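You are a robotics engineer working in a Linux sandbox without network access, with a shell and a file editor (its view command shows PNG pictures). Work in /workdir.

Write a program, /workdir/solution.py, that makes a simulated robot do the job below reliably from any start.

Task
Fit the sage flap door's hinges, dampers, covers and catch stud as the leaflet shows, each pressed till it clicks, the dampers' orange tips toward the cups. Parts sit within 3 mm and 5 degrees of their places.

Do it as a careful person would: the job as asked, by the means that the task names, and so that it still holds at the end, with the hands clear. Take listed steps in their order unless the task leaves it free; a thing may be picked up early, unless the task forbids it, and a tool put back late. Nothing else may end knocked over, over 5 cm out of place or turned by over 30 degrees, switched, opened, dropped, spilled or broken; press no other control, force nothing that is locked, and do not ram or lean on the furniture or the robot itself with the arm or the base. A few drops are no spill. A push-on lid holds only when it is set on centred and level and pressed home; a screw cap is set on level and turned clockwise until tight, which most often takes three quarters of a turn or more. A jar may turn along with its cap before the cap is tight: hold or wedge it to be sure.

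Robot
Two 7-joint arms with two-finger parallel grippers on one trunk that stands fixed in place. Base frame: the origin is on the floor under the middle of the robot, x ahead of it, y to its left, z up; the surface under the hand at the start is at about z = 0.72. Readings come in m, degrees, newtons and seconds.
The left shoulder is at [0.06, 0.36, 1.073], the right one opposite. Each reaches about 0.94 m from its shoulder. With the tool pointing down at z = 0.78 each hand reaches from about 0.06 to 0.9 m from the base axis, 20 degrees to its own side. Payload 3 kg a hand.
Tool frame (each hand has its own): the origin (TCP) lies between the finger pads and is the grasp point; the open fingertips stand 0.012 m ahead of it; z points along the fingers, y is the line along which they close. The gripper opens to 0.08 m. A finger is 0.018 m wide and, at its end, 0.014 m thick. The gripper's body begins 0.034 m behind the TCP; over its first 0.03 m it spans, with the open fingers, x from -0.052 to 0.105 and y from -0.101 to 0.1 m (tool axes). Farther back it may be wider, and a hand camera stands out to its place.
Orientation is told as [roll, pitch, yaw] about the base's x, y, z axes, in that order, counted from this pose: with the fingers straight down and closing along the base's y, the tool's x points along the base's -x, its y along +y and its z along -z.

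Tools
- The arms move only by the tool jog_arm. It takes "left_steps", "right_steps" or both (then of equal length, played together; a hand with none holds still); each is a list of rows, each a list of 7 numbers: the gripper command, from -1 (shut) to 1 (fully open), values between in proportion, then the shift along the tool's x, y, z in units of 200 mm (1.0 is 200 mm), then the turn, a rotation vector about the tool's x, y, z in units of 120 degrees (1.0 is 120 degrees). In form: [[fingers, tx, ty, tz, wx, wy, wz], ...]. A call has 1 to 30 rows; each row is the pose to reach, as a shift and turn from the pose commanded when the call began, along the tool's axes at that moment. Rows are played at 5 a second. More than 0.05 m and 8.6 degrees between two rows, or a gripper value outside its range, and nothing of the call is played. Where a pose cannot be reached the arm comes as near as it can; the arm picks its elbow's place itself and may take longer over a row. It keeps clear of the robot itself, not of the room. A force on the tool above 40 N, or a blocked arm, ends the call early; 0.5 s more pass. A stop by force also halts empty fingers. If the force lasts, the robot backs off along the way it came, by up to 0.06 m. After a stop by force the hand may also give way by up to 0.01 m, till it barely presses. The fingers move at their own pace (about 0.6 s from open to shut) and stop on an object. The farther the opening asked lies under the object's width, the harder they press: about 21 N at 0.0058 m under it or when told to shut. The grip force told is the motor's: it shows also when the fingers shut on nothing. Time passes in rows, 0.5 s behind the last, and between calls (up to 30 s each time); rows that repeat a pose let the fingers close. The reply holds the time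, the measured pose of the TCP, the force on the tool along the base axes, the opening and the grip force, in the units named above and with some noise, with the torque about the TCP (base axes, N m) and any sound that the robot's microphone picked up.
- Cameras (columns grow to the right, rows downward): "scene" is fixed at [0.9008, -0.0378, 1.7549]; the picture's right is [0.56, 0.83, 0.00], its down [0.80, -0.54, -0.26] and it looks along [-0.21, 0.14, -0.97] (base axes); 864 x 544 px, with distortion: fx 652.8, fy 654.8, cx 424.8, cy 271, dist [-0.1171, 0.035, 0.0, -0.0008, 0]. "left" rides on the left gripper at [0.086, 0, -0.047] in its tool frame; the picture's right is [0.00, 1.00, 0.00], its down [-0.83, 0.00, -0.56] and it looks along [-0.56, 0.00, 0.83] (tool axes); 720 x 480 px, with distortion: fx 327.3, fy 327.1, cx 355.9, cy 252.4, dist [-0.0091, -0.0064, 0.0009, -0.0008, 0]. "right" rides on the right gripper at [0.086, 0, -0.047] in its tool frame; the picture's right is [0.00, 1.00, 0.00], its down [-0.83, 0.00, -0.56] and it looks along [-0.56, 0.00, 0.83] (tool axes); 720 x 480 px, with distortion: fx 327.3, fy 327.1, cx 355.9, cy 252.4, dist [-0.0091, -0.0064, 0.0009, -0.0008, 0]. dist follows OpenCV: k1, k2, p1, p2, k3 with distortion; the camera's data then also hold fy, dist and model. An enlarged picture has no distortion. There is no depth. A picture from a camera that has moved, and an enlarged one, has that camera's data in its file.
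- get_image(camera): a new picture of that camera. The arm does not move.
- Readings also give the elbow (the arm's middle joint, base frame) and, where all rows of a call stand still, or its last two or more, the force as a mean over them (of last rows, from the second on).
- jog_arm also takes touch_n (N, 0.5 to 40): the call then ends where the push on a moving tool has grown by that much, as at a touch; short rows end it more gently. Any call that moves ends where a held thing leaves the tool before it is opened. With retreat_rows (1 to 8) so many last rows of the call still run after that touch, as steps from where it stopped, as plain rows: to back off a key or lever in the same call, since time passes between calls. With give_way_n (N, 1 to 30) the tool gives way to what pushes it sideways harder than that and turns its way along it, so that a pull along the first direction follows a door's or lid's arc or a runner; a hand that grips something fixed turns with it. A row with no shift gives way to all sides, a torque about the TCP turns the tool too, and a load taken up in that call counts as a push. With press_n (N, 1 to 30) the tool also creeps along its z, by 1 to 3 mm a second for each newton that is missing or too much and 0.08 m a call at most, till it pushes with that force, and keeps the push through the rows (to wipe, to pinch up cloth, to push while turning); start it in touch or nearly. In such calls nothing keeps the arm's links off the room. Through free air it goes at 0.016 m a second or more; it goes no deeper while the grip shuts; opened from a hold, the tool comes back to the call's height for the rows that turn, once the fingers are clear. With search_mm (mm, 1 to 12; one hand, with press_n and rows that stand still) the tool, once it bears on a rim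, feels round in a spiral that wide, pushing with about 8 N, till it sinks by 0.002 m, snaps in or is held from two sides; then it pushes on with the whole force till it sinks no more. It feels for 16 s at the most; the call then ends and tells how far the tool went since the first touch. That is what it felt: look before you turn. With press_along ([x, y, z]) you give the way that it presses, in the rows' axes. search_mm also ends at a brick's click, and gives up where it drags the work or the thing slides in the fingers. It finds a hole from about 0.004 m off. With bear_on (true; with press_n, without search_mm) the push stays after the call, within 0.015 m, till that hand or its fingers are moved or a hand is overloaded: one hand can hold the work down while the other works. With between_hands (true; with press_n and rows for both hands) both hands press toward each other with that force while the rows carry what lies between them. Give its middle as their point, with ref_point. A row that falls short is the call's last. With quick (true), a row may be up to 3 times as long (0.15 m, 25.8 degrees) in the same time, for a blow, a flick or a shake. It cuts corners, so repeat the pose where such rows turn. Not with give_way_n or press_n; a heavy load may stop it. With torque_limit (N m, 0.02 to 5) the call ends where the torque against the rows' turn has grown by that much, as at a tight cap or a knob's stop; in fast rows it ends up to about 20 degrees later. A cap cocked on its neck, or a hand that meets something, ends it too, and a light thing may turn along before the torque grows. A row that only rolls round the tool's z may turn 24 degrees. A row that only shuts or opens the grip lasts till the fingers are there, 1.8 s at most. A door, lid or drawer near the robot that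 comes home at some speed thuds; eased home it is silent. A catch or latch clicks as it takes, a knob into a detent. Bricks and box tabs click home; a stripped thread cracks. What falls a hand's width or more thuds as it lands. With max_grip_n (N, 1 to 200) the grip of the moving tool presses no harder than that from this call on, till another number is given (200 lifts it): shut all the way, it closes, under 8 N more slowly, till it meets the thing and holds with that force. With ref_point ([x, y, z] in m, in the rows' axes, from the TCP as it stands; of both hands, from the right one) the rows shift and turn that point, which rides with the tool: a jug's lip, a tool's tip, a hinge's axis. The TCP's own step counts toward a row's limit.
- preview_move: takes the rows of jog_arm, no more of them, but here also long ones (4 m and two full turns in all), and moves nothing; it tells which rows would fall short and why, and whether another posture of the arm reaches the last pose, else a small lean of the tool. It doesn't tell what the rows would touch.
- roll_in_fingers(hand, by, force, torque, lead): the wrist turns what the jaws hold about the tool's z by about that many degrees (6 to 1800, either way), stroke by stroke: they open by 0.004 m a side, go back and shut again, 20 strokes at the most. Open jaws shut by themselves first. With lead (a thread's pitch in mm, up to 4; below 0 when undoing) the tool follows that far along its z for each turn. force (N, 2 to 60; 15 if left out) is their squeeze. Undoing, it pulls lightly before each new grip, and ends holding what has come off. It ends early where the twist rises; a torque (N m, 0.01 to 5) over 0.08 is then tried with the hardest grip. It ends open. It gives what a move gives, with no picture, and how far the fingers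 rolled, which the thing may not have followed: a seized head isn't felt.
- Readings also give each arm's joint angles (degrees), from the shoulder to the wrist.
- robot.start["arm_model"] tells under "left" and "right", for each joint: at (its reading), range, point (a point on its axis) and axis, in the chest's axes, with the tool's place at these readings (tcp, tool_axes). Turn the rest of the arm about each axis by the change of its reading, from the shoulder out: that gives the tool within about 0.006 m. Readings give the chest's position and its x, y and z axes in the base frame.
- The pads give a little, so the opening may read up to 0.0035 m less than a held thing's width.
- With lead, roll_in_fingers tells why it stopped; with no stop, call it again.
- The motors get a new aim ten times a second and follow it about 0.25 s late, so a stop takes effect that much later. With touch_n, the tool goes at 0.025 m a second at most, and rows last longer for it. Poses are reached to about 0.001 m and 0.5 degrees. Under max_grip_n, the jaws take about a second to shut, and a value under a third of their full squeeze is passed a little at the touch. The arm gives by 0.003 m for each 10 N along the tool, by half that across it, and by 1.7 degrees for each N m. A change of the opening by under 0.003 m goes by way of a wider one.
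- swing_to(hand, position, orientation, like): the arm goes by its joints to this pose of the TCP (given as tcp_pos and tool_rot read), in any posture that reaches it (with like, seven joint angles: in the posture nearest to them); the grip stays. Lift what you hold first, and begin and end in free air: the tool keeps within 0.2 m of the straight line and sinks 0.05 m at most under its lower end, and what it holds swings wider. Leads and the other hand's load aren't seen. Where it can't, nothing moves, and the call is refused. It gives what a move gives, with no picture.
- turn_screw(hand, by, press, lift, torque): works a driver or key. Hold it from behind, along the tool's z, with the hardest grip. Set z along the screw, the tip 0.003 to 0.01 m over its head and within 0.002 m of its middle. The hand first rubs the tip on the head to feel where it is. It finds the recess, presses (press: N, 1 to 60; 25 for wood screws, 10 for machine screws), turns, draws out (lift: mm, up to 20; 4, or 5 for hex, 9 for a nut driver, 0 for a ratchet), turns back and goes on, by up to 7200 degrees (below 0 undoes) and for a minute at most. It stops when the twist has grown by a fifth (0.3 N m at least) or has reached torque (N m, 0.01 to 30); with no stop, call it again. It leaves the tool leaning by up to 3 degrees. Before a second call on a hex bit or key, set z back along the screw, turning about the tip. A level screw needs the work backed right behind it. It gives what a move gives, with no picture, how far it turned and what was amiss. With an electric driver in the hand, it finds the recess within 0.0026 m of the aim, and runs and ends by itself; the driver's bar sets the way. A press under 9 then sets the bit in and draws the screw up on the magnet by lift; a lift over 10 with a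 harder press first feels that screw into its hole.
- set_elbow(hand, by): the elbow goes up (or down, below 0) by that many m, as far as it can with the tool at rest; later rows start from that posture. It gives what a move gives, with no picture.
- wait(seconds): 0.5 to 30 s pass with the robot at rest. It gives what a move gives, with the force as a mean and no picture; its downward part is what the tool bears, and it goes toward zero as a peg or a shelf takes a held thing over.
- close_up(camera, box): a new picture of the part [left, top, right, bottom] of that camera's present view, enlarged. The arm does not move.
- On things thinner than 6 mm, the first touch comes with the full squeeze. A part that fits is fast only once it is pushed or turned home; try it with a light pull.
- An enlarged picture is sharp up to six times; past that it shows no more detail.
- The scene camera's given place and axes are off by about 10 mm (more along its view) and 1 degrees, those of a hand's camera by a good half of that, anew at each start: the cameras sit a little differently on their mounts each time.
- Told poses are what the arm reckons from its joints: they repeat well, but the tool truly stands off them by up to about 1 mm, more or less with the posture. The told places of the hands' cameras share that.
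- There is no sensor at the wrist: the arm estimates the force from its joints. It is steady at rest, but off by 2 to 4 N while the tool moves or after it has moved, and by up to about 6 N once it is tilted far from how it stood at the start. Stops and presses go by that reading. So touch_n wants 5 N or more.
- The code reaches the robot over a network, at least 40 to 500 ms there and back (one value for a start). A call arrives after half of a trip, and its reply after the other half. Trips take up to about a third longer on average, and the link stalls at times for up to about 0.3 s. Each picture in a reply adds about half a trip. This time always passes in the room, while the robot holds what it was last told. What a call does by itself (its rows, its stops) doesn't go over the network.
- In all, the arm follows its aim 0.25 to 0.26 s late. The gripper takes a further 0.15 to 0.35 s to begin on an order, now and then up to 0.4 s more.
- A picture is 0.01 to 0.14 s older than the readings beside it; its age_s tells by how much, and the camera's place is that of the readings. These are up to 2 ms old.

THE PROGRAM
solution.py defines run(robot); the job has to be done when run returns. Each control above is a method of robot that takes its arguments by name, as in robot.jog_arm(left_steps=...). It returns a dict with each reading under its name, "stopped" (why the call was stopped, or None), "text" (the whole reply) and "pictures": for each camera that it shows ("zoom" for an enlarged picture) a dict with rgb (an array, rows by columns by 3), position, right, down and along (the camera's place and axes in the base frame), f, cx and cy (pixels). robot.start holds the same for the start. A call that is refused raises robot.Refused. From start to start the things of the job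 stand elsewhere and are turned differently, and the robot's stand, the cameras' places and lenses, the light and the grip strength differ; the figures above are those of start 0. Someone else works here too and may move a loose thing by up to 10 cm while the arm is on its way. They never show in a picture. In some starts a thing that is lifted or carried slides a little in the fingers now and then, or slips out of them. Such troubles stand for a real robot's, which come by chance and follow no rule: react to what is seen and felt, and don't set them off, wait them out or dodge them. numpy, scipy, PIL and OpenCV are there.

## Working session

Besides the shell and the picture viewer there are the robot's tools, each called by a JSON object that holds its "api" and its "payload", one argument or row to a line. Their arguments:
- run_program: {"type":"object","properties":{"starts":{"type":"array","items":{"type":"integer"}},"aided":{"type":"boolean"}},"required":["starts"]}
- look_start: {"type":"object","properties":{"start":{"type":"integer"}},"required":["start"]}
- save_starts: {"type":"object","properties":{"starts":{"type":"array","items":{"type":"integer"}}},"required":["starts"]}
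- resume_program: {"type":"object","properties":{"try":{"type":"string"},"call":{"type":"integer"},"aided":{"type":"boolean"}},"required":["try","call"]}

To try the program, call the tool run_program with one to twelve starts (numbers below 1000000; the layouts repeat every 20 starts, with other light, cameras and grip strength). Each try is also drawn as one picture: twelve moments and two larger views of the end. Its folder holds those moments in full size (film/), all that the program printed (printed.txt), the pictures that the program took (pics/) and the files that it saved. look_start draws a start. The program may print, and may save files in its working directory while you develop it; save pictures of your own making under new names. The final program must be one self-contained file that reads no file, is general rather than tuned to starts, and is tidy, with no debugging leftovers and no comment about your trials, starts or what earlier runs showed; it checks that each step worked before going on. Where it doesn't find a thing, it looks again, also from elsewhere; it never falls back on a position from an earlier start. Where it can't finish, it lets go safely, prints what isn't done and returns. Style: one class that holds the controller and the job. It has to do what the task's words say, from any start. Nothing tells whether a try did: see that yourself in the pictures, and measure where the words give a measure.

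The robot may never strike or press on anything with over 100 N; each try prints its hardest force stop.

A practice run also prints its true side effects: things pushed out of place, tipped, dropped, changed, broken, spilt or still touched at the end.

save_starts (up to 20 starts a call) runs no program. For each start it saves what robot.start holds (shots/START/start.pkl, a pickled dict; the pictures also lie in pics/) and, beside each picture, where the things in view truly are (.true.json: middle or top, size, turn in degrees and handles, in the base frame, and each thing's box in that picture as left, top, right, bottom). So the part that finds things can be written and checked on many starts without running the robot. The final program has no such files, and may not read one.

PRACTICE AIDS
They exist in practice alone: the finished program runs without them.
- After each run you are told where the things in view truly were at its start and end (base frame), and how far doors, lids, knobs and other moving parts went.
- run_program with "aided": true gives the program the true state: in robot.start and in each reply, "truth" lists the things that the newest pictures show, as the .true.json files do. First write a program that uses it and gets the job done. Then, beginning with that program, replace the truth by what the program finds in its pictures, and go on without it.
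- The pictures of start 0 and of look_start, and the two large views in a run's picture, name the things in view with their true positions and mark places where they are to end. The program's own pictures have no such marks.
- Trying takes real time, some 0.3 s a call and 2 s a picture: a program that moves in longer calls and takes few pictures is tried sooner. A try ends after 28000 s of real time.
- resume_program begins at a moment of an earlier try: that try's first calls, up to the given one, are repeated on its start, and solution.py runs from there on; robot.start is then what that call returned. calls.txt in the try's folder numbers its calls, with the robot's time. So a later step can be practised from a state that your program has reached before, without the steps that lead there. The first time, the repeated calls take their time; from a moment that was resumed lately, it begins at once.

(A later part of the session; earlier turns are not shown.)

```bash
cd /workdir; cat src/b_kit.py src/c_find.py
```

```text
# ---------------------------------------------------------------- the kit and the bench
# The door's origin is the middle of its top face, with the cup holes toward +y. A hinge's origin
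# is the middle of its cup, level with the door's face, with its arm along +y. A clip's origin is
# the middle of the face that rests on the hinge's arm; the stud's is the middle under its head.

BENCH_Z, MAT_Z, RACK_Z, DOOR_Z = 0.72, 0.722, 0.738, 0.7408
CUPS = [np.array([side * 115.0, 68.5, 0]) for side in (-1, 1)]
STUD_HOLE = np.array([0, -62.0, 0])
RACK_CUPS = [np.array([0, y, 0.0]) for y in (-75, 55)]
ARM_TOP = 23.3


def add_hinge_holes(shape, cup):
    add_hole(shape, cup, 17.5)
    for side in (-1, 1):
        add_hole(shape, cup + [side * 22.75, -9.5, 0], 4.15, sides=16)


def add_board(shape, width, depth, thickness):
    """A board of which only the top face's rim counts as an edge."""
    rim = np.array([(-1, -1, 0), (1, -1, 0), (1, 1, 0), (-1, 1, 0)]) * [width / 2, depth / 2, 0]
    for k in range(4):
        add_edge(shape, rim[k - 1], rim[k], UP, np.cross(rim[k] - rim[k - 1], UP), crease=False)
    add_prism(shape, rim[:, :2], (-thickness, 0), edges=False)


def door_shape():
    shape = new_shape(4.0)
    add_box(shape, (-180, 180), (-90, 90), (-18.8, 0))
    shape.spacing = 1.5
    for cup in CUPS:
        add_hinge_holes(shape, cup)
    add_hole(shape, STUD_HOLE, 4.15, sides=16)
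    return shape


def rack_shape():
    shape = new_shape(4.0)
    add_board(shape, 80, 287, 18)
    for cup in RACK_CUPS:
        add_hinge_holes(shape, cup)
        add_box(shape, (-21, 21), (cup[1] + 65, cup[1] + 75), (0, 10.3), creases=False)
    add_hole(shape, np.array([0, -124.0, 0]), 4.15, sides=16)
    return shape


def leaflet_shape():
    """The slanted stand; its origin is the middle of its low edge, on the bench."""
    shape = new_shape(6.0)
    add_prism(shape, [(0, 0), (306, 0), (265, 147), (0, 3)], (-210, 210), axis=0, edges=False)
    sheet = np.array([(-210, 0, 3), (210, 0, 3), (210, 265, 147), (-210, 265, 147)], float)
    for k in range(4):
        add_edge(shape, sheet[k - 1], sheet[k], UP, UP, piece=0)
    return shape


def hinge_shape():
    shape = new_shape()
    add_box(shape, (-8.9, 8.9), (5, 78.2), (10.3, ARM_TOP), fillet=0.8)
    for y in (7.4, 38.3, 75.1):
        rib = [(y - 1.1, ARM_TOP), (y + 1.1, ARM_TOP), (y + 0.45, 26.7), (y - 0.45, 26.7)]
        add_prism(shape, rib, (-9, 9), axis=0, creases=False)
    for side in (-1, 1):
        add_box(shape, (side * 15, side * 30.8), (-17.4, -1), (0, 1.4), fillet=0.3)
        add_lathe(shape, (side * 22.75, -9.5, 0), [(-10, 2.5), (-8, 3.8), (0, 3.8)], sides=12)
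    add_lathe(shape, (0, 0, 0), [(-11.5, 15.8), (-9.5, 17.3), (1.3, 17.3)])
    add_box(shape, (-7, 7), (0, 12), (8, 20.5), edges=False)
    add_hole(shape, np.array([0, 0, 1.3]), 15.4)
    return shape


def clip_shape(length, height, legs, fillet):
    shape, ends = new_shape(1.0), (-length / 2, length / 2)
    add_box(shape, (-12.15, 12.15), ends, (0, height), fillet=fillet, creases=False)
    leg = [(9.3, 0), (12.15, 0), (12.15, -legs), (10.8, -legs), (9.3, 2.3 - legs)]
    for side in (-1, 1):
        add_prism(shape, [(side * x, z) for x, z in leg], ends, axis=1, creases=False)
    return shape


def damper_shape():
    shape = clip_shape(27, 14.3, 8.7, 2.1)
    for profile in ([(-21.5, 2.8), (-13.5, 2.8)], [(-25.6, 3), (-24.6, 4), (-22.5, 4), (-21.5, 3)]):
        add_lathe(shape, (0, 0, 9.2), profile, axis=1, sides=12)
    return shape


def stud_shape():
    shape = new_shape(1.0)
    add_lathe(shape, (0, 0, 0), [(0, 8), (1, 9), (10, 9), (11, 8)])
    add_lathe(shape, (0, 0, 0), [(-9, 2.2), (-6, 3.8), (0, 3.8)], sides=16)
    return shape


DOOR, RACK, LEAFLET = door_shape(), rack_shape(), leaflet_shape()
SHAPES = {"hinge": hinge_shape(), "damper": damper_shape(),
          "cover": clip_shape(33, 4, 10.85, 1.4), "stud": stud_shape()}

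# Roll and pitch of each way in which a part can lie, the right way up first, and how many
# of them are usual.
RESTS = {"hinge": [(-19, 0), (-4, 0), (180, 0), (0, 130), (0, -130)],
         "damper": [(0, 0), (180, 0), (0, 90), (0, -90), (-90, 0), (51, 0)],
         "cover": [(0, 0), (180, 0), (0, 90), (90, 0)],
         "stud": [(0, 0), (180, 0), (90, 0)]}
USUAL = {"hinge": 2, "damper": 1, "cover": 1, "stud": 3}

# The colour of each piece of a part, where it tells anything.
PAINT = {"hinge": ["grey"] + [None] * 9, "damper": ["slate", "slate", "slate", None, "orange"],
         "cover": ["black"] * 3, "stud": ["brass", "pale"]}

# The seats on the door in the leaflet's order, and the turns that leave a part the same.
SITES = [SimpleNamespace(name=f"{kind} {number}", kind=kind, seat=pose((cup + on_hinge) * MM))
         for kind, on_hinge in (("hinge", 0), ("damper", [0, 22.85, ARM_TOP]),
                                ("cover", [0, 56.7, ARM_TOP]))
         for number, cup in enumerate(CUPS, 1)]
SITES.append(SimpleNamespace(name="stud", kind="stud", seat=pose(STUD_HOLE * MM)))
SAME = {"hinge": [0], "damper": [0], "cover": [0, 180], "stud": range(0, 360, 30)}


# ---------------------------------------------------------------- finding things

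def tints(rgb, blur=1.0):
    """Logarithms of red over green, of blue over green, and of green."""
    red, green, blue = cv2.split(np.log(cv2.GaussianBlur(rgb.astype(np.float32), (0, 0), blur) + 4))
    return red - green, blue - green, green


def millimetre(view):
    """Pixels to the millimetre on the bench."""
    return MM * scale(view, ground(view, view.size / 2, BENCH_Z))


def smoothed(mask, size, *steps):
    """The mask after these morphological steps with a round brush that many pixels wide."""
    brush = cv2.getStructuringElement(cv2.MORPH_ELLIPSE, (2 * int(size / 2) + 1,) * 2)
    mask = mask.astype(np.uint8)
    for step in steps:
        mask = cv2.morphologyEx(mask, step, brush)
    return mask > 0


def patches(view, mask, height):
    """The outlines of the mask's patches on a level plane, the largest first."""
    found = cv2.findContours(mask.astype(np.uint8), cv2.RETR_EXTERNAL, cv2.CHAIN_APPROX_SIMPLE)[0]
    return [np.float32(ground(view, contour[:, 0], height)[:, :2])
            for contour in sorted(found, key=cv2.contourArea, reverse=True)]


def rectangle(rim):
    """Middle, length, width and the long side's direction of the least rectangle round a rim."""
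    middle, (length, width), yaw = cv2.minAreaRect(rim / MM)
    if length < width:
        length, width, yaw = width, length, yaw + 90
    return np.array(middle) * MM, length * MM, width * MM, yaw


def hull_mask(view, rim, height):
    mask = np.zeros(view.rgb.shape[:2], np.uint8)
    pixels = project(view, np.c_[rim, np.full(len(rim), height)])
    return cv2.fillConvexPoly(mask, cv2.convexHull(np.int32(pixels)), 1) > 0


def sampled(view, mask, points):
    pixels = np.clip(project(view, points), 0, view.size - 1).astype(int)
    return mask[pixels[..., 1], pixels[..., 0]]


def door_tint(view, door):
    """The tints of the door's face, which tell the colour cast of a camera."""
    points = apply(door, disc(0.07, 0.005))
    points = points[inside(view, project(view, points))]
    return np.array([np.median(sampled(view, plane, points)) for plane in tints(view.rgb)])


def colours(view, tint):
    """Masks of the colours in a view of the bench, judged against the wood's own colour."""
    shown, planes = view.rgb[..., 0] > 0, tints(view.rgb)
    wood = tint + [0.40, -0.08, -0.07]
    woody = shown & (np.abs(planes[0] - wood[0]) < 0.08) & (np.abs(planes[1] - wood[1]) < 0.1)
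    red, blue, light = (plane - np.float32(np.median(plane[woody]) if woody.any() else guess)
                        for plane, guess in zip(planes, wood))
    green = (red + blue < -0.17) & (red < -0.15)
    grey, brass = shown & ~green & (blue - red > 0.28), shown & ~green & (blue < -0.27)
    return SimpleNamespace(
        green=green, grey=grey, brass=brass, orange=red > 0.17,
        wood=shown & ~green & ~brass & (blue - red < 0.15), white=grey & (light > 0.05),
        pale=shown & (blue > 0.08) & (light > -0.7), slate=grey & (light > -1.4) & (light < 0.2),
        black=grey & (light < -0.7), mm=millimetre(view))


def find_door(view, done):
    """The pose of the door with these sites done, from its green face and its holes, or None."""
    red, blue, _ = tints(view.rgb)
    green = (red + blue < -0.27) & (red < 0.06) & (blue - red > -0.42)
    face = smoothed(green, 8 * millimetre(view), cv2.MORPH_OPEN, cv2.MORPH_CLOSE)
    for rim in patches(view, face, DOOR_Z)[:3]:
        middle, length, width, yaw = rectangle(rim)
        if 0.32 < length < 0.41 and 0.15 < width < 0.23:
            starts = [pose([*middle, DOOR_Z], yaw=yaw + turn) for turn in (0, 180)]
            mark, at = best_fit(crop(view, corners(DOOR, starts[0]), 0.07),
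                                merged(door_with(np.eye(4), done)), starts,
                                firmness((20, 20, 30), (1, 1, 3)), (12, 8, 5, 3.5, 2.5, 1.8))
            if mark > 0.35:
                return at
    return None


def find_door_near(view, door):
    """Mark and pose of the bare door in a wide view from a hand, given roughly where it lies."""
    plan = plan_view([view], door[:3, 3], 0.27, MM)
    ranked = scan(plan, DOOR, [turned(door, turn) for turn in (-2, 0, 2)], disc(0.06, 0.004), 0.004)
    return best_fit(view, DOOR, leading(ranked, 4, 0.004), firmness((10, 10, 10), (1, 1, 2)),
                    (12, 8, 5, 3, 2, 1.4))


def find_bench(view, hue, door):
    """The convex rim of the wooden top that the door lies on."""
    top = smoothed(hue.wood | silhouette(view, [(DOOR, door)], 0.03), 4 * hue.mm, cv2.MORPH_CLOSE)
    top = smoothed(top, 20 * hue.mm, cv2.MORPH_OPEN)
    _, labels = cv2.connectedComponents(top.astype(np.uint8))
    column, row = project(view, door[:3, 3]).astype(int)
    rim = patches(view, labels == labels[row, column], BENCH_Z)[0]
    return cv2.approxPolyDP(cv2.convexHull(rim), 0.004, True)[:, 0]


def sides(rim):
    """Middle, length and direction of each side of a polygon."""
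    return [((a + b) / 2, np.linalg.norm(b - a), np.degrees(np.arctan2(*(b - a)[::-1])))
            for a, b in zip(rim, np.roll(rim, -1, 0))]


def find_leaflet(view, hue):
    """The pose of the leaflet's stand, or None."""
    paper = smoothed(hue.white, 4 * hue.mm, cv2.MORPH_OPEN)
    starts = [pose([*middle, BENCH_Z], yaw=yaw)
              for rim in patches(view, smoothed(paper, 12 * hue.mm, cv2.MORPH_CLOSE), BENCH_Z)[:5]
              for middle, length, yaw in sides(cv2.approxPolyDP(cv2.convexHull(rim), 0.02, True)[:, 0])
              if abs(length - 0.42) < 0.05]
    mark, at = best_fit(view, LEAFLET, starts, firmness((15, 15, 2), (0.5, 0.5, 3)), (16, 10, 6, 4))
    return at if mark > 0.4 else None


def find_rack(view, hue, door, bench):
    """The pose of the hinges' rack, which stands square to the bench near the door, or None."""
    ranked, shifts = [], disc(0.42, 0.004)
    for yaw in {round(yaw + turn) % 360 for _, length, yaw in sides(bench) if length > 0.3
                for turn in range(0, 360, 90)}:
        at = pose([*door[:2, 3], RACK_Z], yaw=yaw)
        wooden = sampled(view, hue.wood, corners(RACK, at)[4:8] + shifts[:, None]).sum(1) >= 3
        ranked += scan(view, RACK, [at], shifts[wooden], 0.004) if wooden.any() else []
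    mark, at = best_fit(view, RACK, leading(ranked, 4, 0.004), firmness((5, 5, 1), (0.2, 0.2, 1.5)),
                        (6, 4, 2.5))
    return at if mark > 0.28 else None


def boards_of(world):
    return [(DOOR, world.door)] + ([] if world.rack is None else [(RACK, world.rack)])


def board_under(boards, points):
    """The height of what lies under each point: one of these (shape, pose) boards or the bench."""
    heights = np.full(len(points), (BENCH_Z + MAT_Z) / 2)
    for shape, at in boards:
        within = np.abs(apply(inverse(at), points)[:, :2]) < shape.corners[0].max(0)[:2]
        heights[within.all(1)] = at[2, 3]
    return heights


def likeness(view, hue, kind, at):
    """How much the view looks like a part at that pose, from 0 to 1: by the edges, by the colours
    of the pieces, and by whether it stands out from what is round it."""
    shape, paints = SHAPES[kind], PAINT[kind]
    part = crop(view, corners(shape, at), 0.008)
    left, top = np.rint(view.centre - part.centre).astype(int)
    window = np.s_[top:top + part.size[1], left:left + part.size[0]]
    pieces = np.full(part.rgb.shape[:2], -1, np.int16)
    middles = apply(at, [piece.mean(0) for piece in shape.corners])
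    for piece in np.argsort(-np.linalg.norm(middles - view.pose[:3, 3], axis=1)):
        cv2.fillConvexPoly(pieces, piece_hull(part, shape.corners[piece], at), int(piece))
    pieces[silhouette(part, view.cover)] = -1
    ring = silhouette(part, [(shape, at)], 0.006) & ~silhouette(part, [(shape, at)], 0.003)
    if not ring.any() or (pieces < 0).all():
        return 0.0
    alone = min(1, 1.5 - 6 * getattr(hue, paints[0])[window][ring].mean())
    mark = agreement(part, shape, at, 0.7 * MM) * max(alone, closedness(part, shape, at))
    for paint in set(paints) - {None}:
        mask = np.isin(pieces, [piece for piece, own in enumerate(paints) if own == paint])
        if mask.sum() > 12 * hue.mm ** 2:
            share = getattr(hue, paint)[window][mask].mean()
            if paint == "brass":
                share *= max(0, 1 - 4 * (hue.grey & hue.pale)[window][mask].mean())
            mark *= min(1, share / (0.6 if paint == paints[0] else 0.25))
    return mark


def find_kind(view, hue, free, world, kind, rests):
    """Marks and poses of what looks like this kind of part in the free pixels."""
    shape, step = SHAPES[kind], (3 if kind == "hinge" else 2) * MM
    colour = np.float32(getattr(hue, PAINT[kind][0]) & free)
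    dense = cv2.blur(colour, (round(13 * hue.mm),) * 2) > (0.25 if kind == "stud" else 0.55)
    stride = max(1, round(step / MM * hue.mm))
    pixels = stride * np.argwhere(dense[::stride, ::stride])[:, ::-1]
    starts = [world.door @ site.seat @ pose(3 * MM * UP) for site in open_sites(world, kind)]
    if kind == "hinge" and world.rack is not None:
        starts += [world.rack @ pose(cup * MM) for cup in RACK_CUPS]
    boards = boards_of(world)
    heights = board_under(boards[:1 if kind == "hinge" else 2], ground(view, pixels, DOOR_Z + 0.01))
    for rest in rests:
        lying = resting(shape, *rest, 0)
        places = ground(view, pixels, heights[:, None] + apply(lying, shape.corners[0].mean(0))[2])
        places[:, 2] = heights
        cells, cell_of = np.unique(places // [0.09, 0.09, 0.005], axis=0, return_inverse=True)
        yaws = range(0, 1 if kind == "stud" and rest[0] != 90 else 360, 8 if kind == "hinge" else 12)
        ranked = []
        for here in (places[cell_of == cell] for cell in range(len(cells))):
            ranked += scan(crop(view, here, np.ptp(corners(shape, lying)) + 0.01), shape,
                           [pose(here.mean(0), yaw=yaw) @ lying for yaw in yaws],
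                           here - here.mean(0), step)
        starts += leading(ranked, 20 if rest == RESTS[kind][0] else 8, step)
    fits = [fit(crop(view, corners(shape, start), 0.012), shape, start,
                firmness((3, 3, 1.5), (3, 3, 6)), (3, 2, 1.4, 1)) for start in starts]
    return [(likeness(view, hue, kind, at) * (1 if tilt_of(at) < 30 else 0.7), at) for at in fits
            if at[2, 3] > board_under(boards, at[None, :3, 3])[0] - 0.003]


def find_clutter(view, hue, free):
    """The rims of the light or green things, other than specks, in the free pixels."""
    things = smoothed((hue.white | hue.green) & free, 3 * hue.mm, cv2.MORPH_OPEN)
    rims = patches(view, smoothed(things, 8 * hue.mm, cv2.MORPH_CLOSE), BENCH_Z)
    return [cv2.convexHull(rim)[:, 0] for rim in rims if rectangle(rim)[1] > 0.03]


def middle_of(kind, at):
    points = corners(SHAPES[kind], np.eye(4))
    return apply(at, (points.min(0) + points.max(0)) / 2)


def likeliest(view, world, marked):
    """The best marked of these (mark, kind, pose) that don't overlap and that the door needs."""
    parts, taken = [], np.zeros(view.rgb.shape[:2], bool)
    for mark, kind, at in sorted(marked, key=lambda entry: -entry[0]):
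        refuted = any(kind == other and near(at, where, 0.005, 180) for other, where in world.refuted)
        if (mark > 0.22 and not refuted
                and sum(part.kind == kind for part in parts) < len(open_sites(world, kind))):
            own = silhouette(view, [(SHAPES[kind], at)])
            if taken[own].mean() < 0.3:
                parts.append(SimpleNamespace(kind=kind, at=at))
                taken |= own
    return parts


def find_parts(view, hue, world):
    """The loose parts and the clutter in a plan view."""
    leaflet = [thing for thing in fixtures(world) if thing[0] is LEAFLET]
    known = silhouette(view, leaflet + door_with(world.door, world.done)[1:], 0.003)
    free = hull_mask(view, world.bench, BENCH_Z) & ~known

    def search(*kinds):
        marked, parts = [], []
        for usual in (True, False):
            for kind in kinds:
                if sum(part.kind == kind for part in parts) < len(open_sites(world, kind)):
                    rests = RESTS[kind][:USUAL[kind]] if usual else RESTS[kind][USUAL[kind]:]
                    marked += [(mark, kind, at)
                               for mark, at in find_kind(view, hue, free, world, kind, rests)]
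            parts = likeliest(view, world, marked)
        return parts

    hinges = search("hinge")
    free &= ~silhouette(view, loose_things(hinges), 0.003)
    clutter = find_clutter(view, hue, free & ~silhouette(view, [(DOOR, world.door)], 0.004))
    for rim in clutter:
        free &= ~hull_mask(view, rim, BENCH_Z)
    return hinges + search("damper", "cover", "stud"), clutter
```

```bash
cd /workdir; cat src/d_arm.py src/e_plan.py
```

```text
# ---------------------------------------------------------------- the arms and their grasps

HANDS = ("left", "right")
SHOULDERS = {"left": np.array([0.06, 0.36, 1.073]), "right": np.array([0.06, -0.36, 1.073])}
SIDE = {"left": 1, "right": -1}
DOWN = np.diag([-1.0, 1.0, -1.0, 1.0])


def tool_pose(position, yaw, lean=0.0):
    """Fingers down; a lean above 0 lifts the camera's side."""
    return pose(position, 0, lean, yaw) @ DOWN


def wrist_turn(hand, degrees):
    """The tool's turn against the arm's direction, counted the way that the wrist can make it."""
    return SIDE[hand] * ((SIDE[hand] * degrees + 225) % 360 - 225)


def strain(hand, tools):
    """The cost of reaching tool poses: near 0 where it is easy, infinite where it can't be done."""
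    arm = tools[..., :3, 3] - 0.207 * tools[..., :3, 2] - SHOULDERS[hand]
    x, y, z = np.moveaxis(np.einsum("...ij,...i->...j", tools[..., :3, :3], arm), -1, 0)
    stretch = np.hypot(np.hypot(x, y) - 0.088, z)
    turn = np.abs(SIDE[hand] * wrist_turn(hand, np.degrees(np.arctan2(-y, -x))) + 45)
    across = np.linalg.norm(tools[..., :2, 3] - SHOULDERS[hand][:2] * [1, -1], axis=-1)
    cost = (stretch / 2 + np.maximum(stretch - 0.66, 0) / 0.04 + np.maximum(turn - 130, 0) / 40
            + np.maximum(0.42 - across, 0) / 0.1)
    possible = (stretch < 0.703) & (stretch > 0.24) & (turn < 152) & (across > 0.34)
    return np.where(possible, cost, np.inf)


def straight(start, end, step):
    """Poses along the straight way, a step (m) apart at the most."""
    distance, angle = gap(start, end)
    count = int(max(distance / step, angle / 7)) + 1
    return [between(start, end, (k + 1) / count) for k in range(count)]


def swing(hand, start, end, step):
    """Poses along a way round the shoulder on which the wrist stays within its range."""
    def polar(tool):
        x, y, z = tool[:3, 3] - SHOULDERS[hand]
        bearing = np.degrees(np.arctan2(y, x))
        local = pose(yaw=-bearing) @ tool @ DOWN
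        lean = unit(np.cross(UP, local[:3, 2])) * np.radians(tilt_of(local))
        turn = wrist_turn(hand, yaw_of(twist(np.r_[0, 0, 0, -lean]) @ local))
        return np.r_[bearing, np.hypot(x, y), z, turn, lean]

    def tool_at(bearing, radius, z, turn, *lean):
        return (pose(SHOULDERS[hand], yaw=bearing) @ twist([radius, 0, z, *lean])
                @ pose(yaw=turn) @ DOWN)

    ends = polar(start), polar(end)
    ends[1][0] = ends[0][0] + (ends[1][0] - ends[0][0] + 180) % 360 - 180
    fine = [tool_at(*values) for values in np.linspace(*ends, 9)]
    rows = 8 * max(max(np.divide(gap(a, b), (step, step * 175))) for a, b in zip(fine, fine[1:]))
    return [tool_at(*values) for values in np.linspace(*ends, int(rows) + 2)[1:]]


def finger_shape(opening):
    """Both fingers, in the tool's frame."""
    shape, inner = new_shape(), opening / MM / 2
    for side in (-1, 1):
        add_box(shape, (-9.5, 9.5), (side * (inner - 0.6), side * (inner + 15)), (-10, 12.5), edges=False)
        add_box(shape, (-11, 11), (side * inner, side * (inner + 27)), (-34, -8), edges=False)
    return shape


@functools.cache
def hand_points(opening):
    """Points on the underside of the fingers and the gripper's body, in the tool's frame."""
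    def lattice(x, y, z, spacing):
        return list(itertools.product(*(np.linspace(a, b, int(np.ceil((b - a) / spacing)) + 1)
                                        for a, b in (x, y, z))))

    finger = (lattice((-9, 9), (0, 14), (12, 12), 3.5) + lattice((-9, 9), (0, 15), (0, 0), 4)
              + lattice((-10, 10), (0, 20), (-10, -10), 4) + lattice((-11, 11), (0, 27), (-22, -22), 5))
    finger = np.array(finger) * MM + [0, opening / 2, 0]
    body = lattice((-52, 105), (-101, 101), (-34, -34), 7) + lattice((-52, 105), (-101, 101), (-64, -64), 40)
    return np.vstack([finger, finger * [1, -1, 1], np.array(body) * MM])


def new_hold(tool, opening, cost, **more):
    """A place of the tool on a thing, in the thing's frame, with the opening on the way there."""
    return SimpleNamespace(tool=tool, opening=opening, cost=cost,
                           points=apply(tool, hand_points(opening)), **more)


def grasps_of(spots, spins, width, fits=True):
    """Grasps from above; spots hold y and z (mm) of the TCP and a cost. Only those with fits
    leave the part free to be pressed in."""
    return [new_hold(tool_pose(np.array([0, y, z + abs(lean) / 7]) * MM, spin, lean),
                     (width + slack) * MM, cost + abs(lean) / 40 + 0.7 * (slack < 12),
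                     width=width * MM, fits=fits)
            for (y, z, cost), spin, lean, slack
            in itertools.product(spots, spins, (0, 10, -10, 20, -20), (12, 6))]


GRASPS = {
    "hinge": (grasps_of([(16, 21, 0), (16, 25, 0.6)], (90, -90), 17.8)
              + grasps_of([(28, 23, 0.8), (50, 24, 1.2)], (90, -90), 17.8, fits=False)),
    "damper": (grasps_of([(0, 10, 0), (0, 15, 0.6)], (90, -90), 24.3)
               + grasps_of([(-6, 13, 1.5)], (0, 180), 39.1, fits=False)),
    "cover": (grasps_of([(0, 5, 0), (0, 8.5, 0.6)], (90, -90), 24.3)
              + grasps_of([(0, 8.5, 1.5)], (0, 180), 33, fits=False)),
    "stud": grasps_of([(0, 14.5, 0)], SAME["stud"], 18)}

# To slide the door, one hand pinches the wall behind a cup hole and the other forks a corner.
PINCHES = [new_hold(tool_pose((cup + [0, 18.25, 4]) * MM, spin, lean), 0.014, lean / 20, closed=0)
           for cup in CUPS for spin in (0, 180) for lean in (0, 10)]
FORKS = [new_hold(tool_pose(np.array([x * 173.6, y * 83.6, abs(lean) / 7 - 1]) * MM,
                            x * y * 45 + spin, lean), 0.048, abs(lean) / 20, closed=0.038)
         for x in (-1, 1) for y in (-1, 1) for spin in (0, 180) for lean in (0, 15, -15)]


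# ---------------------------------------------------------------- planning
# A world holds the poses of door, rack and leaflet, the rims of the bench and of the clutter on
# it, the loose parts and the sites that are done.

CELL, MAP_CORNER, MAP_SIZE = 1.5 * MM, np.array([0.0, -0.9]), (900, 1200)


def fixtures(world):
    return [(shape, at) for shape, at in ((RACK, world.rack), (LEAFLET, world.leaflet))
            if at is not None]


def door_with(door, sites):
    return [(DOOR, door)] + [(SHAPES[site.kind], door @ site.seat) for site in sites]


def loose_things(parts, but=None):
    return [(SHAPES[part.kind], part.at) for part in parts if part is not but]


def open_sites(world, kind=None):
    return [site for site in SITES if kind in (None, site.kind)
            and not any(site is done for done in world.done)]


def on_door(world, part):
    x, y, z = apply(inverse(world.door), corners(SHAPES[part.kind], part.at).mean(0))
    return abs(x) < 0.18 and abs(y) < 0.09 and z > 0


def relief_of(world, things):
    """Maps of the height of the fixtures and these things, with wide and narrow margins."""
    heights = np.full(MAP_SIZE, BENCH_Z, np.float32)
    for rim in world.clutter:
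        cv2.fillConvexPoly(heights, np.int32((rim - MAP_CORNER) / CELL)[:, ::-1].copy(), BENCH_Z + 0.09)
    for shape, at in fixtures(world) + things:
        for piece, (normals, offsets) in zip(shape.corners, shape.solids):
            points, normals = apply(at, piece), normals @ at[:3, :3].T
            cells = np.clip(np.int32(np.rint((points[:, :2] - MAP_CORNER) / CELL)), 0,
                            np.subtract(MAP_SIZE, 1))
            low, high = cells.min(0), cells.max(0) + 1
            mask = cv2.fillConvexPoly(np.zeros(high - low, np.uint8),
                                      cv2.convexHull((cells - low)[:, ::-1].copy()), 1)
            rows, columns = np.nonzero(mask) + low[:, None]
            places = np.c_[rows, columns] * CELL + MAP_CORNER
            top = np.full(len(places), points[:, 2].max())
            for normal, offset in zip(normals, offsets + normals @ at[:3, 3]):
                if normal[2] > 0.5:
                    top = np.minimum(top, (offset - places @ normal[:2]) / normal[2])
            heights[rows, columns] = np.maximum(heights[rows, columns], top)
    wide, narrow = (cv2.dilate(heights, cv2.getStructuringElement(cv2.MORPH_ELLIPSE, (size, size)))
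                    for size in (9, 3))
    return SimpleNamespace(wide=wide, narrow=narrow, failures=world.failures)


def present_relief(world, but=None):
    return relief_of(world, door_with(world.door, world.done) + loose_things(world.loose, but))


def headroom(heights, points):
    """How far each set of points could sink before one of them touches."""
    cells = np.int32((points[..., :2] - MAP_CORNER) / CELL + 0.5)
    under = heights.take(cells[..., 0] * MAP_SIZE[1] + cells[..., 1], mode="clip")
    return (points[..., 2] - under).min(-1)


def hold_costs(relief, holds, at):
    """For each hand and each hold on a thing at that pose, the cost of coming down to it:
    infinite where it is out of reach or something is hit."""
    tools = at @ np.array([hold.tool for hold in holds])
    points = apply(at, np.array([hold.points for hold in holds]))
    lean = np.degrees(np.arccos(np.clip(-tools[:, 2, 2], -1, 1)))
    wide, narrow = (headroom(heights, points) > MM for heights in (relief.wide, relief.narrow))
    costs = np.where(narrow & (lean < 37), 1.2 * ~wide + np.maximum(lean - 20, 0) / 10, np.inf)
    costs = np.array([costs + strain(hand, tools) for hand in HANDS])
    for hand, tool in relief.failures:
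        close = np.linalg.norm(tools[:, :2, 3] - tool[:2, 3], axis=1) < 0.02
        alike = (tools[:, :3, :3] * tool[:3, :3]).sum((1, 2))
        costs[HANDS.index(hand)] += close * ((alike > 2.5) + 2 * (alike > 2.985))
    return costs


def taking_costs(relief, kind, at):
    return hold_costs(relief, GRASPS[kind], at) + [grasp.cost for grasp in GRASPS[kind]]


def best_move(relief, kind, taking, at, targets):
    """The cheapest way to bring a part to one of the targets, given the costs of taking it."""
    costs = np.array([taking + hold_costs(relief, GRASPS[kind], target) + gap(at, target)[1] / 500
                      for target in targets])
    target, hand, grasp = np.unravel_index(costs.argmin(), costs.shape)
    return SimpleNamespace(cost=costs.min(), hand=HANDS[hand], grasp=GRASPS[kind][grasp],
                           target=targets[target])


def fitting_move(relief, kind, at, seat):
    taking = np.where([grasp.fits for grasp in GRASPS[kind]], taking_costs(relief, kind, at), np.inf)
    return best_move(relief, kind, taking, at, [seat @ pose(yaw=turn) for turn in SAME[kind]])


def spare_spots(world, part, keep_clear):
    """Costs and poses, in the door's frame, of the free spots on the door, the cheapest first."""
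    shape, back = SHAPES[part.kind], inverse(world.door)
    things = ([(other, back @ at) for other, at in loose_things(world.loose, part)]
              + door_with(np.eye(4), SITES)[1:])
    taken = KDTree(np.vstack([rim_points(corners(*thing)) for thing in things]))
    lying = resting(shape, *RESTS[part.kind][0], 0)
    low = [point[:2] for point in keep_clear if point[2] < corners(shape, lying)[:, 2].max() + 4 * MM]
    hands = KDTree(low + [(1, 1)])
    spots = []
    for yaw in range(0, 1 if part.kind == "stud" else 360, 45):
        rim = rim_points(corners(shape, turned(lying, yaw)))
        for shift in np.array(list(itertools.product(range(-150, 151, 15), range(-60, 61, 15)))) * MM:
            points = rim + shift
            if (np.abs(points) < (0.172, 0.082)).all() and hands.query(points)[0].min() > 0.015:
                spot, room = shifted(turned(lying, yaw), [*shift, 0]), taken.query(points)[0].min()
                if room > 0.022:
                    spots.append((4 * gap(world.door @ spot, part.at)[0] + 40 * max(0, 0.04 - room)
                                  + min(yaw, 360 - yaw) / 400, spot))
    return sorted(spots, key=lambda entry: entry[0])


def spare_move(world, part, taking, door, keep_clear=()):
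    """The cheapest move of a part to a free spot on the door, from which it can be fitted once the
    door lies at the given pose. keep_clear holds points in the door's frame."""
    relief, later = present_relief(world, part), relief_of(world, door_with(door, world.done))
    best, tried = SimpleNamespace(cost=np.inf), 0
    for cost, spot in spare_spots(world, part, keep_clear):
        move = best_move(relief, part.kind, taking, part.at, [world.door @ spot])
        move.cost += cost
        if move.cost < best.cost:
            then = [fitting_move(later, part.kind, door @ spot, door @ site.seat).cost
                    for site in open_sites(world, part.kind)]
            move.cost += min(then) / 2 + np.minimum(then, 10).mean() / 2
            best = min(best, move, key=lambda entry: entry.cost)
        tried += best.cost < np.inf
        if tried > 150:
            break
    return best


def site_strain(doors, sites):
    """The cost of reaching the hardest of the sites, for each pose of the door."""
    worst = np.zeros(doors.shape[:-2])
    for site in sites:
        grasps = [grasp for grasp in GRASPS[site.kind] if grasp.fits and grasp.cost <= 0.5]
        costs = [grasp.cost + strain(hand, doors @ (site.seat @ grasp.tool))
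                 for hand in HANDS for grasp in grasps]
        worst = np.maximum(worst, np.min(costs, axis=0))
    return worst


def door_room(doors, points):
    """How far the nearest of the points lies outside the door's rim, for each pose of the door."""
    room = np.inf
    for some in np.array_split(points, len(points) // 20 + 1):
        local = (some - doors[..., None, :2, 3]) @ doors[..., :2, :2]
        room = np.minimum(room, (np.abs(local) - (0.18, 0.09)).max(-1).min(-1))
    return room


def rim_points(rim):
    rim = cv2.convexHull(np.float32(rim[:, :2]))[:, 0]
    return np.vstack([np.linspace(a, b, int(np.linalg.norm(b - a) / 0.01) + 2)
                      for a, b in zip(rim, np.roll(rim, -1, 0))])


def door_way(start, goal):
    return np.array([start] + straight(start, goal, 0.01))


def door_holds(relief, way):
    """The cheapest pair of holds, one for each hand, that can slide the door along the way."""
    holds = PINCHES + FORKS
    costs = np.max([hold_costs(relief, holds, door) for door in way[[0, len(way) // 2, -1]]], axis=0)
    pairs = []
    for (i, left), (k, right) in itertools.product(enumerate(holds), repeat=2):
        cost = costs[0, i] + costs[1, k] + left.cost + right.cost
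        apart = way[0, :3, :3] @ (left.tool - right.tool)[:3, 3]
        if cost < np.inf and left.closed != right.closed and apart[1] > 0 and np.linalg.norm(apart) > 0.28:
            pairs.append((cost, dict(left=left, right=right)))
    return min(pairs, key=lambda pair: pair[0])[1] if pairs else None


def door_move(world):
    """The cheapest slide of the door that brings all open sites within reach, or None."""
    steps = np.arange(-0.16, 0.161, 0.008)
    doors = np.repeat([turned(world.door, turn) for turn in range(-28, 29, 4)], len(steps) ** 2, 0)
    doors[:, :2, 3] += np.tile(list(itertools.product(steps, steps)), (len(doors) // len(steps) ** 2, 1))
    fixed = np.vstack([rim_points(rim) for rim in
                       [corners(*thing) for thing in fixtures(world)] + world.clutter])
    margin = min(0.008, door_room(world.door, fixed) - MM)
    doors = doors[door_room(doors, fixed) > 0.008]
    costs = site_strain(doors, open_sites(world))
    doors, costs = doors[costs < 1.7], costs[costs < 1.7]
    rim = corners(DOOR, np.eye(4))[4:8]
    costs += 10 * np.linalg.norm(np.einsum("nij,kj->nki", (doors - world.door)[:, :3], np.c_[rim, [1] * 4]),
                                 axis=2).mean(1)
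    for part in world.loose:
        if not on_door(world, part):
            close = door_room(doors, corners(SHAPES[part.kind], part.at)[:, :2]) < 0.025
            costs += close * (0.4 if part.kind in ("damper", "cover") else 0.8)
    relief = relief_of(world, door_with(world.door, world.done)[1:])
    for index in np.argsort(costs)[:600]:
        goal = doors[index]
        borne = [cv2.pointPolygonTest(world.bench, tuple(point[:2]), True)
                 for point in apply(goal, [(0, 0, 0), STUD_HOLE * MM, *np.multiply(CUPS, MM)])]
        way = door_way(world.door, goal)
        if borne[0] > 0.07 and min(borne) > 0.025 and door_room(way, fixed).min() > margin:
            holds = door_holds(relief, way)
            if holds:
                return SimpleNamespace(goal=goal, way=way, holds=holds)
    return None


def in_the_way(world, part, slide):
    """Whether a loose part hinders the door's slide, or would be hard to take when its turn comes."""
    door, at = (slide.goal if slide else world.door), part.at
    if slide:
        alone = relief_of(world, loose_things([part])).wide
        riding = on_door(world, part)
        if any(headroom(alone, apply(pose_, hold.points)) < MM
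               for hold in slide.holds.values() for pose_ in slide.way[:1 if riding else None]):
            return True
        if riding:
            at = door @ inverse(world.door) @ at
        else:
            room = door_room(slide.way, rim_points(corners(SHAPES[part.kind], at)))
            if room.min() < min(0.008, room[0] - MM):
                return True
    last = max(index for index, site in enumerate(SITES) if site.kind == part.kind)
    later = relief_of(world, door_with(door, SITES[:last + 1]))
    return taking_costs(later, part.kind, at).min() == np.inf
```

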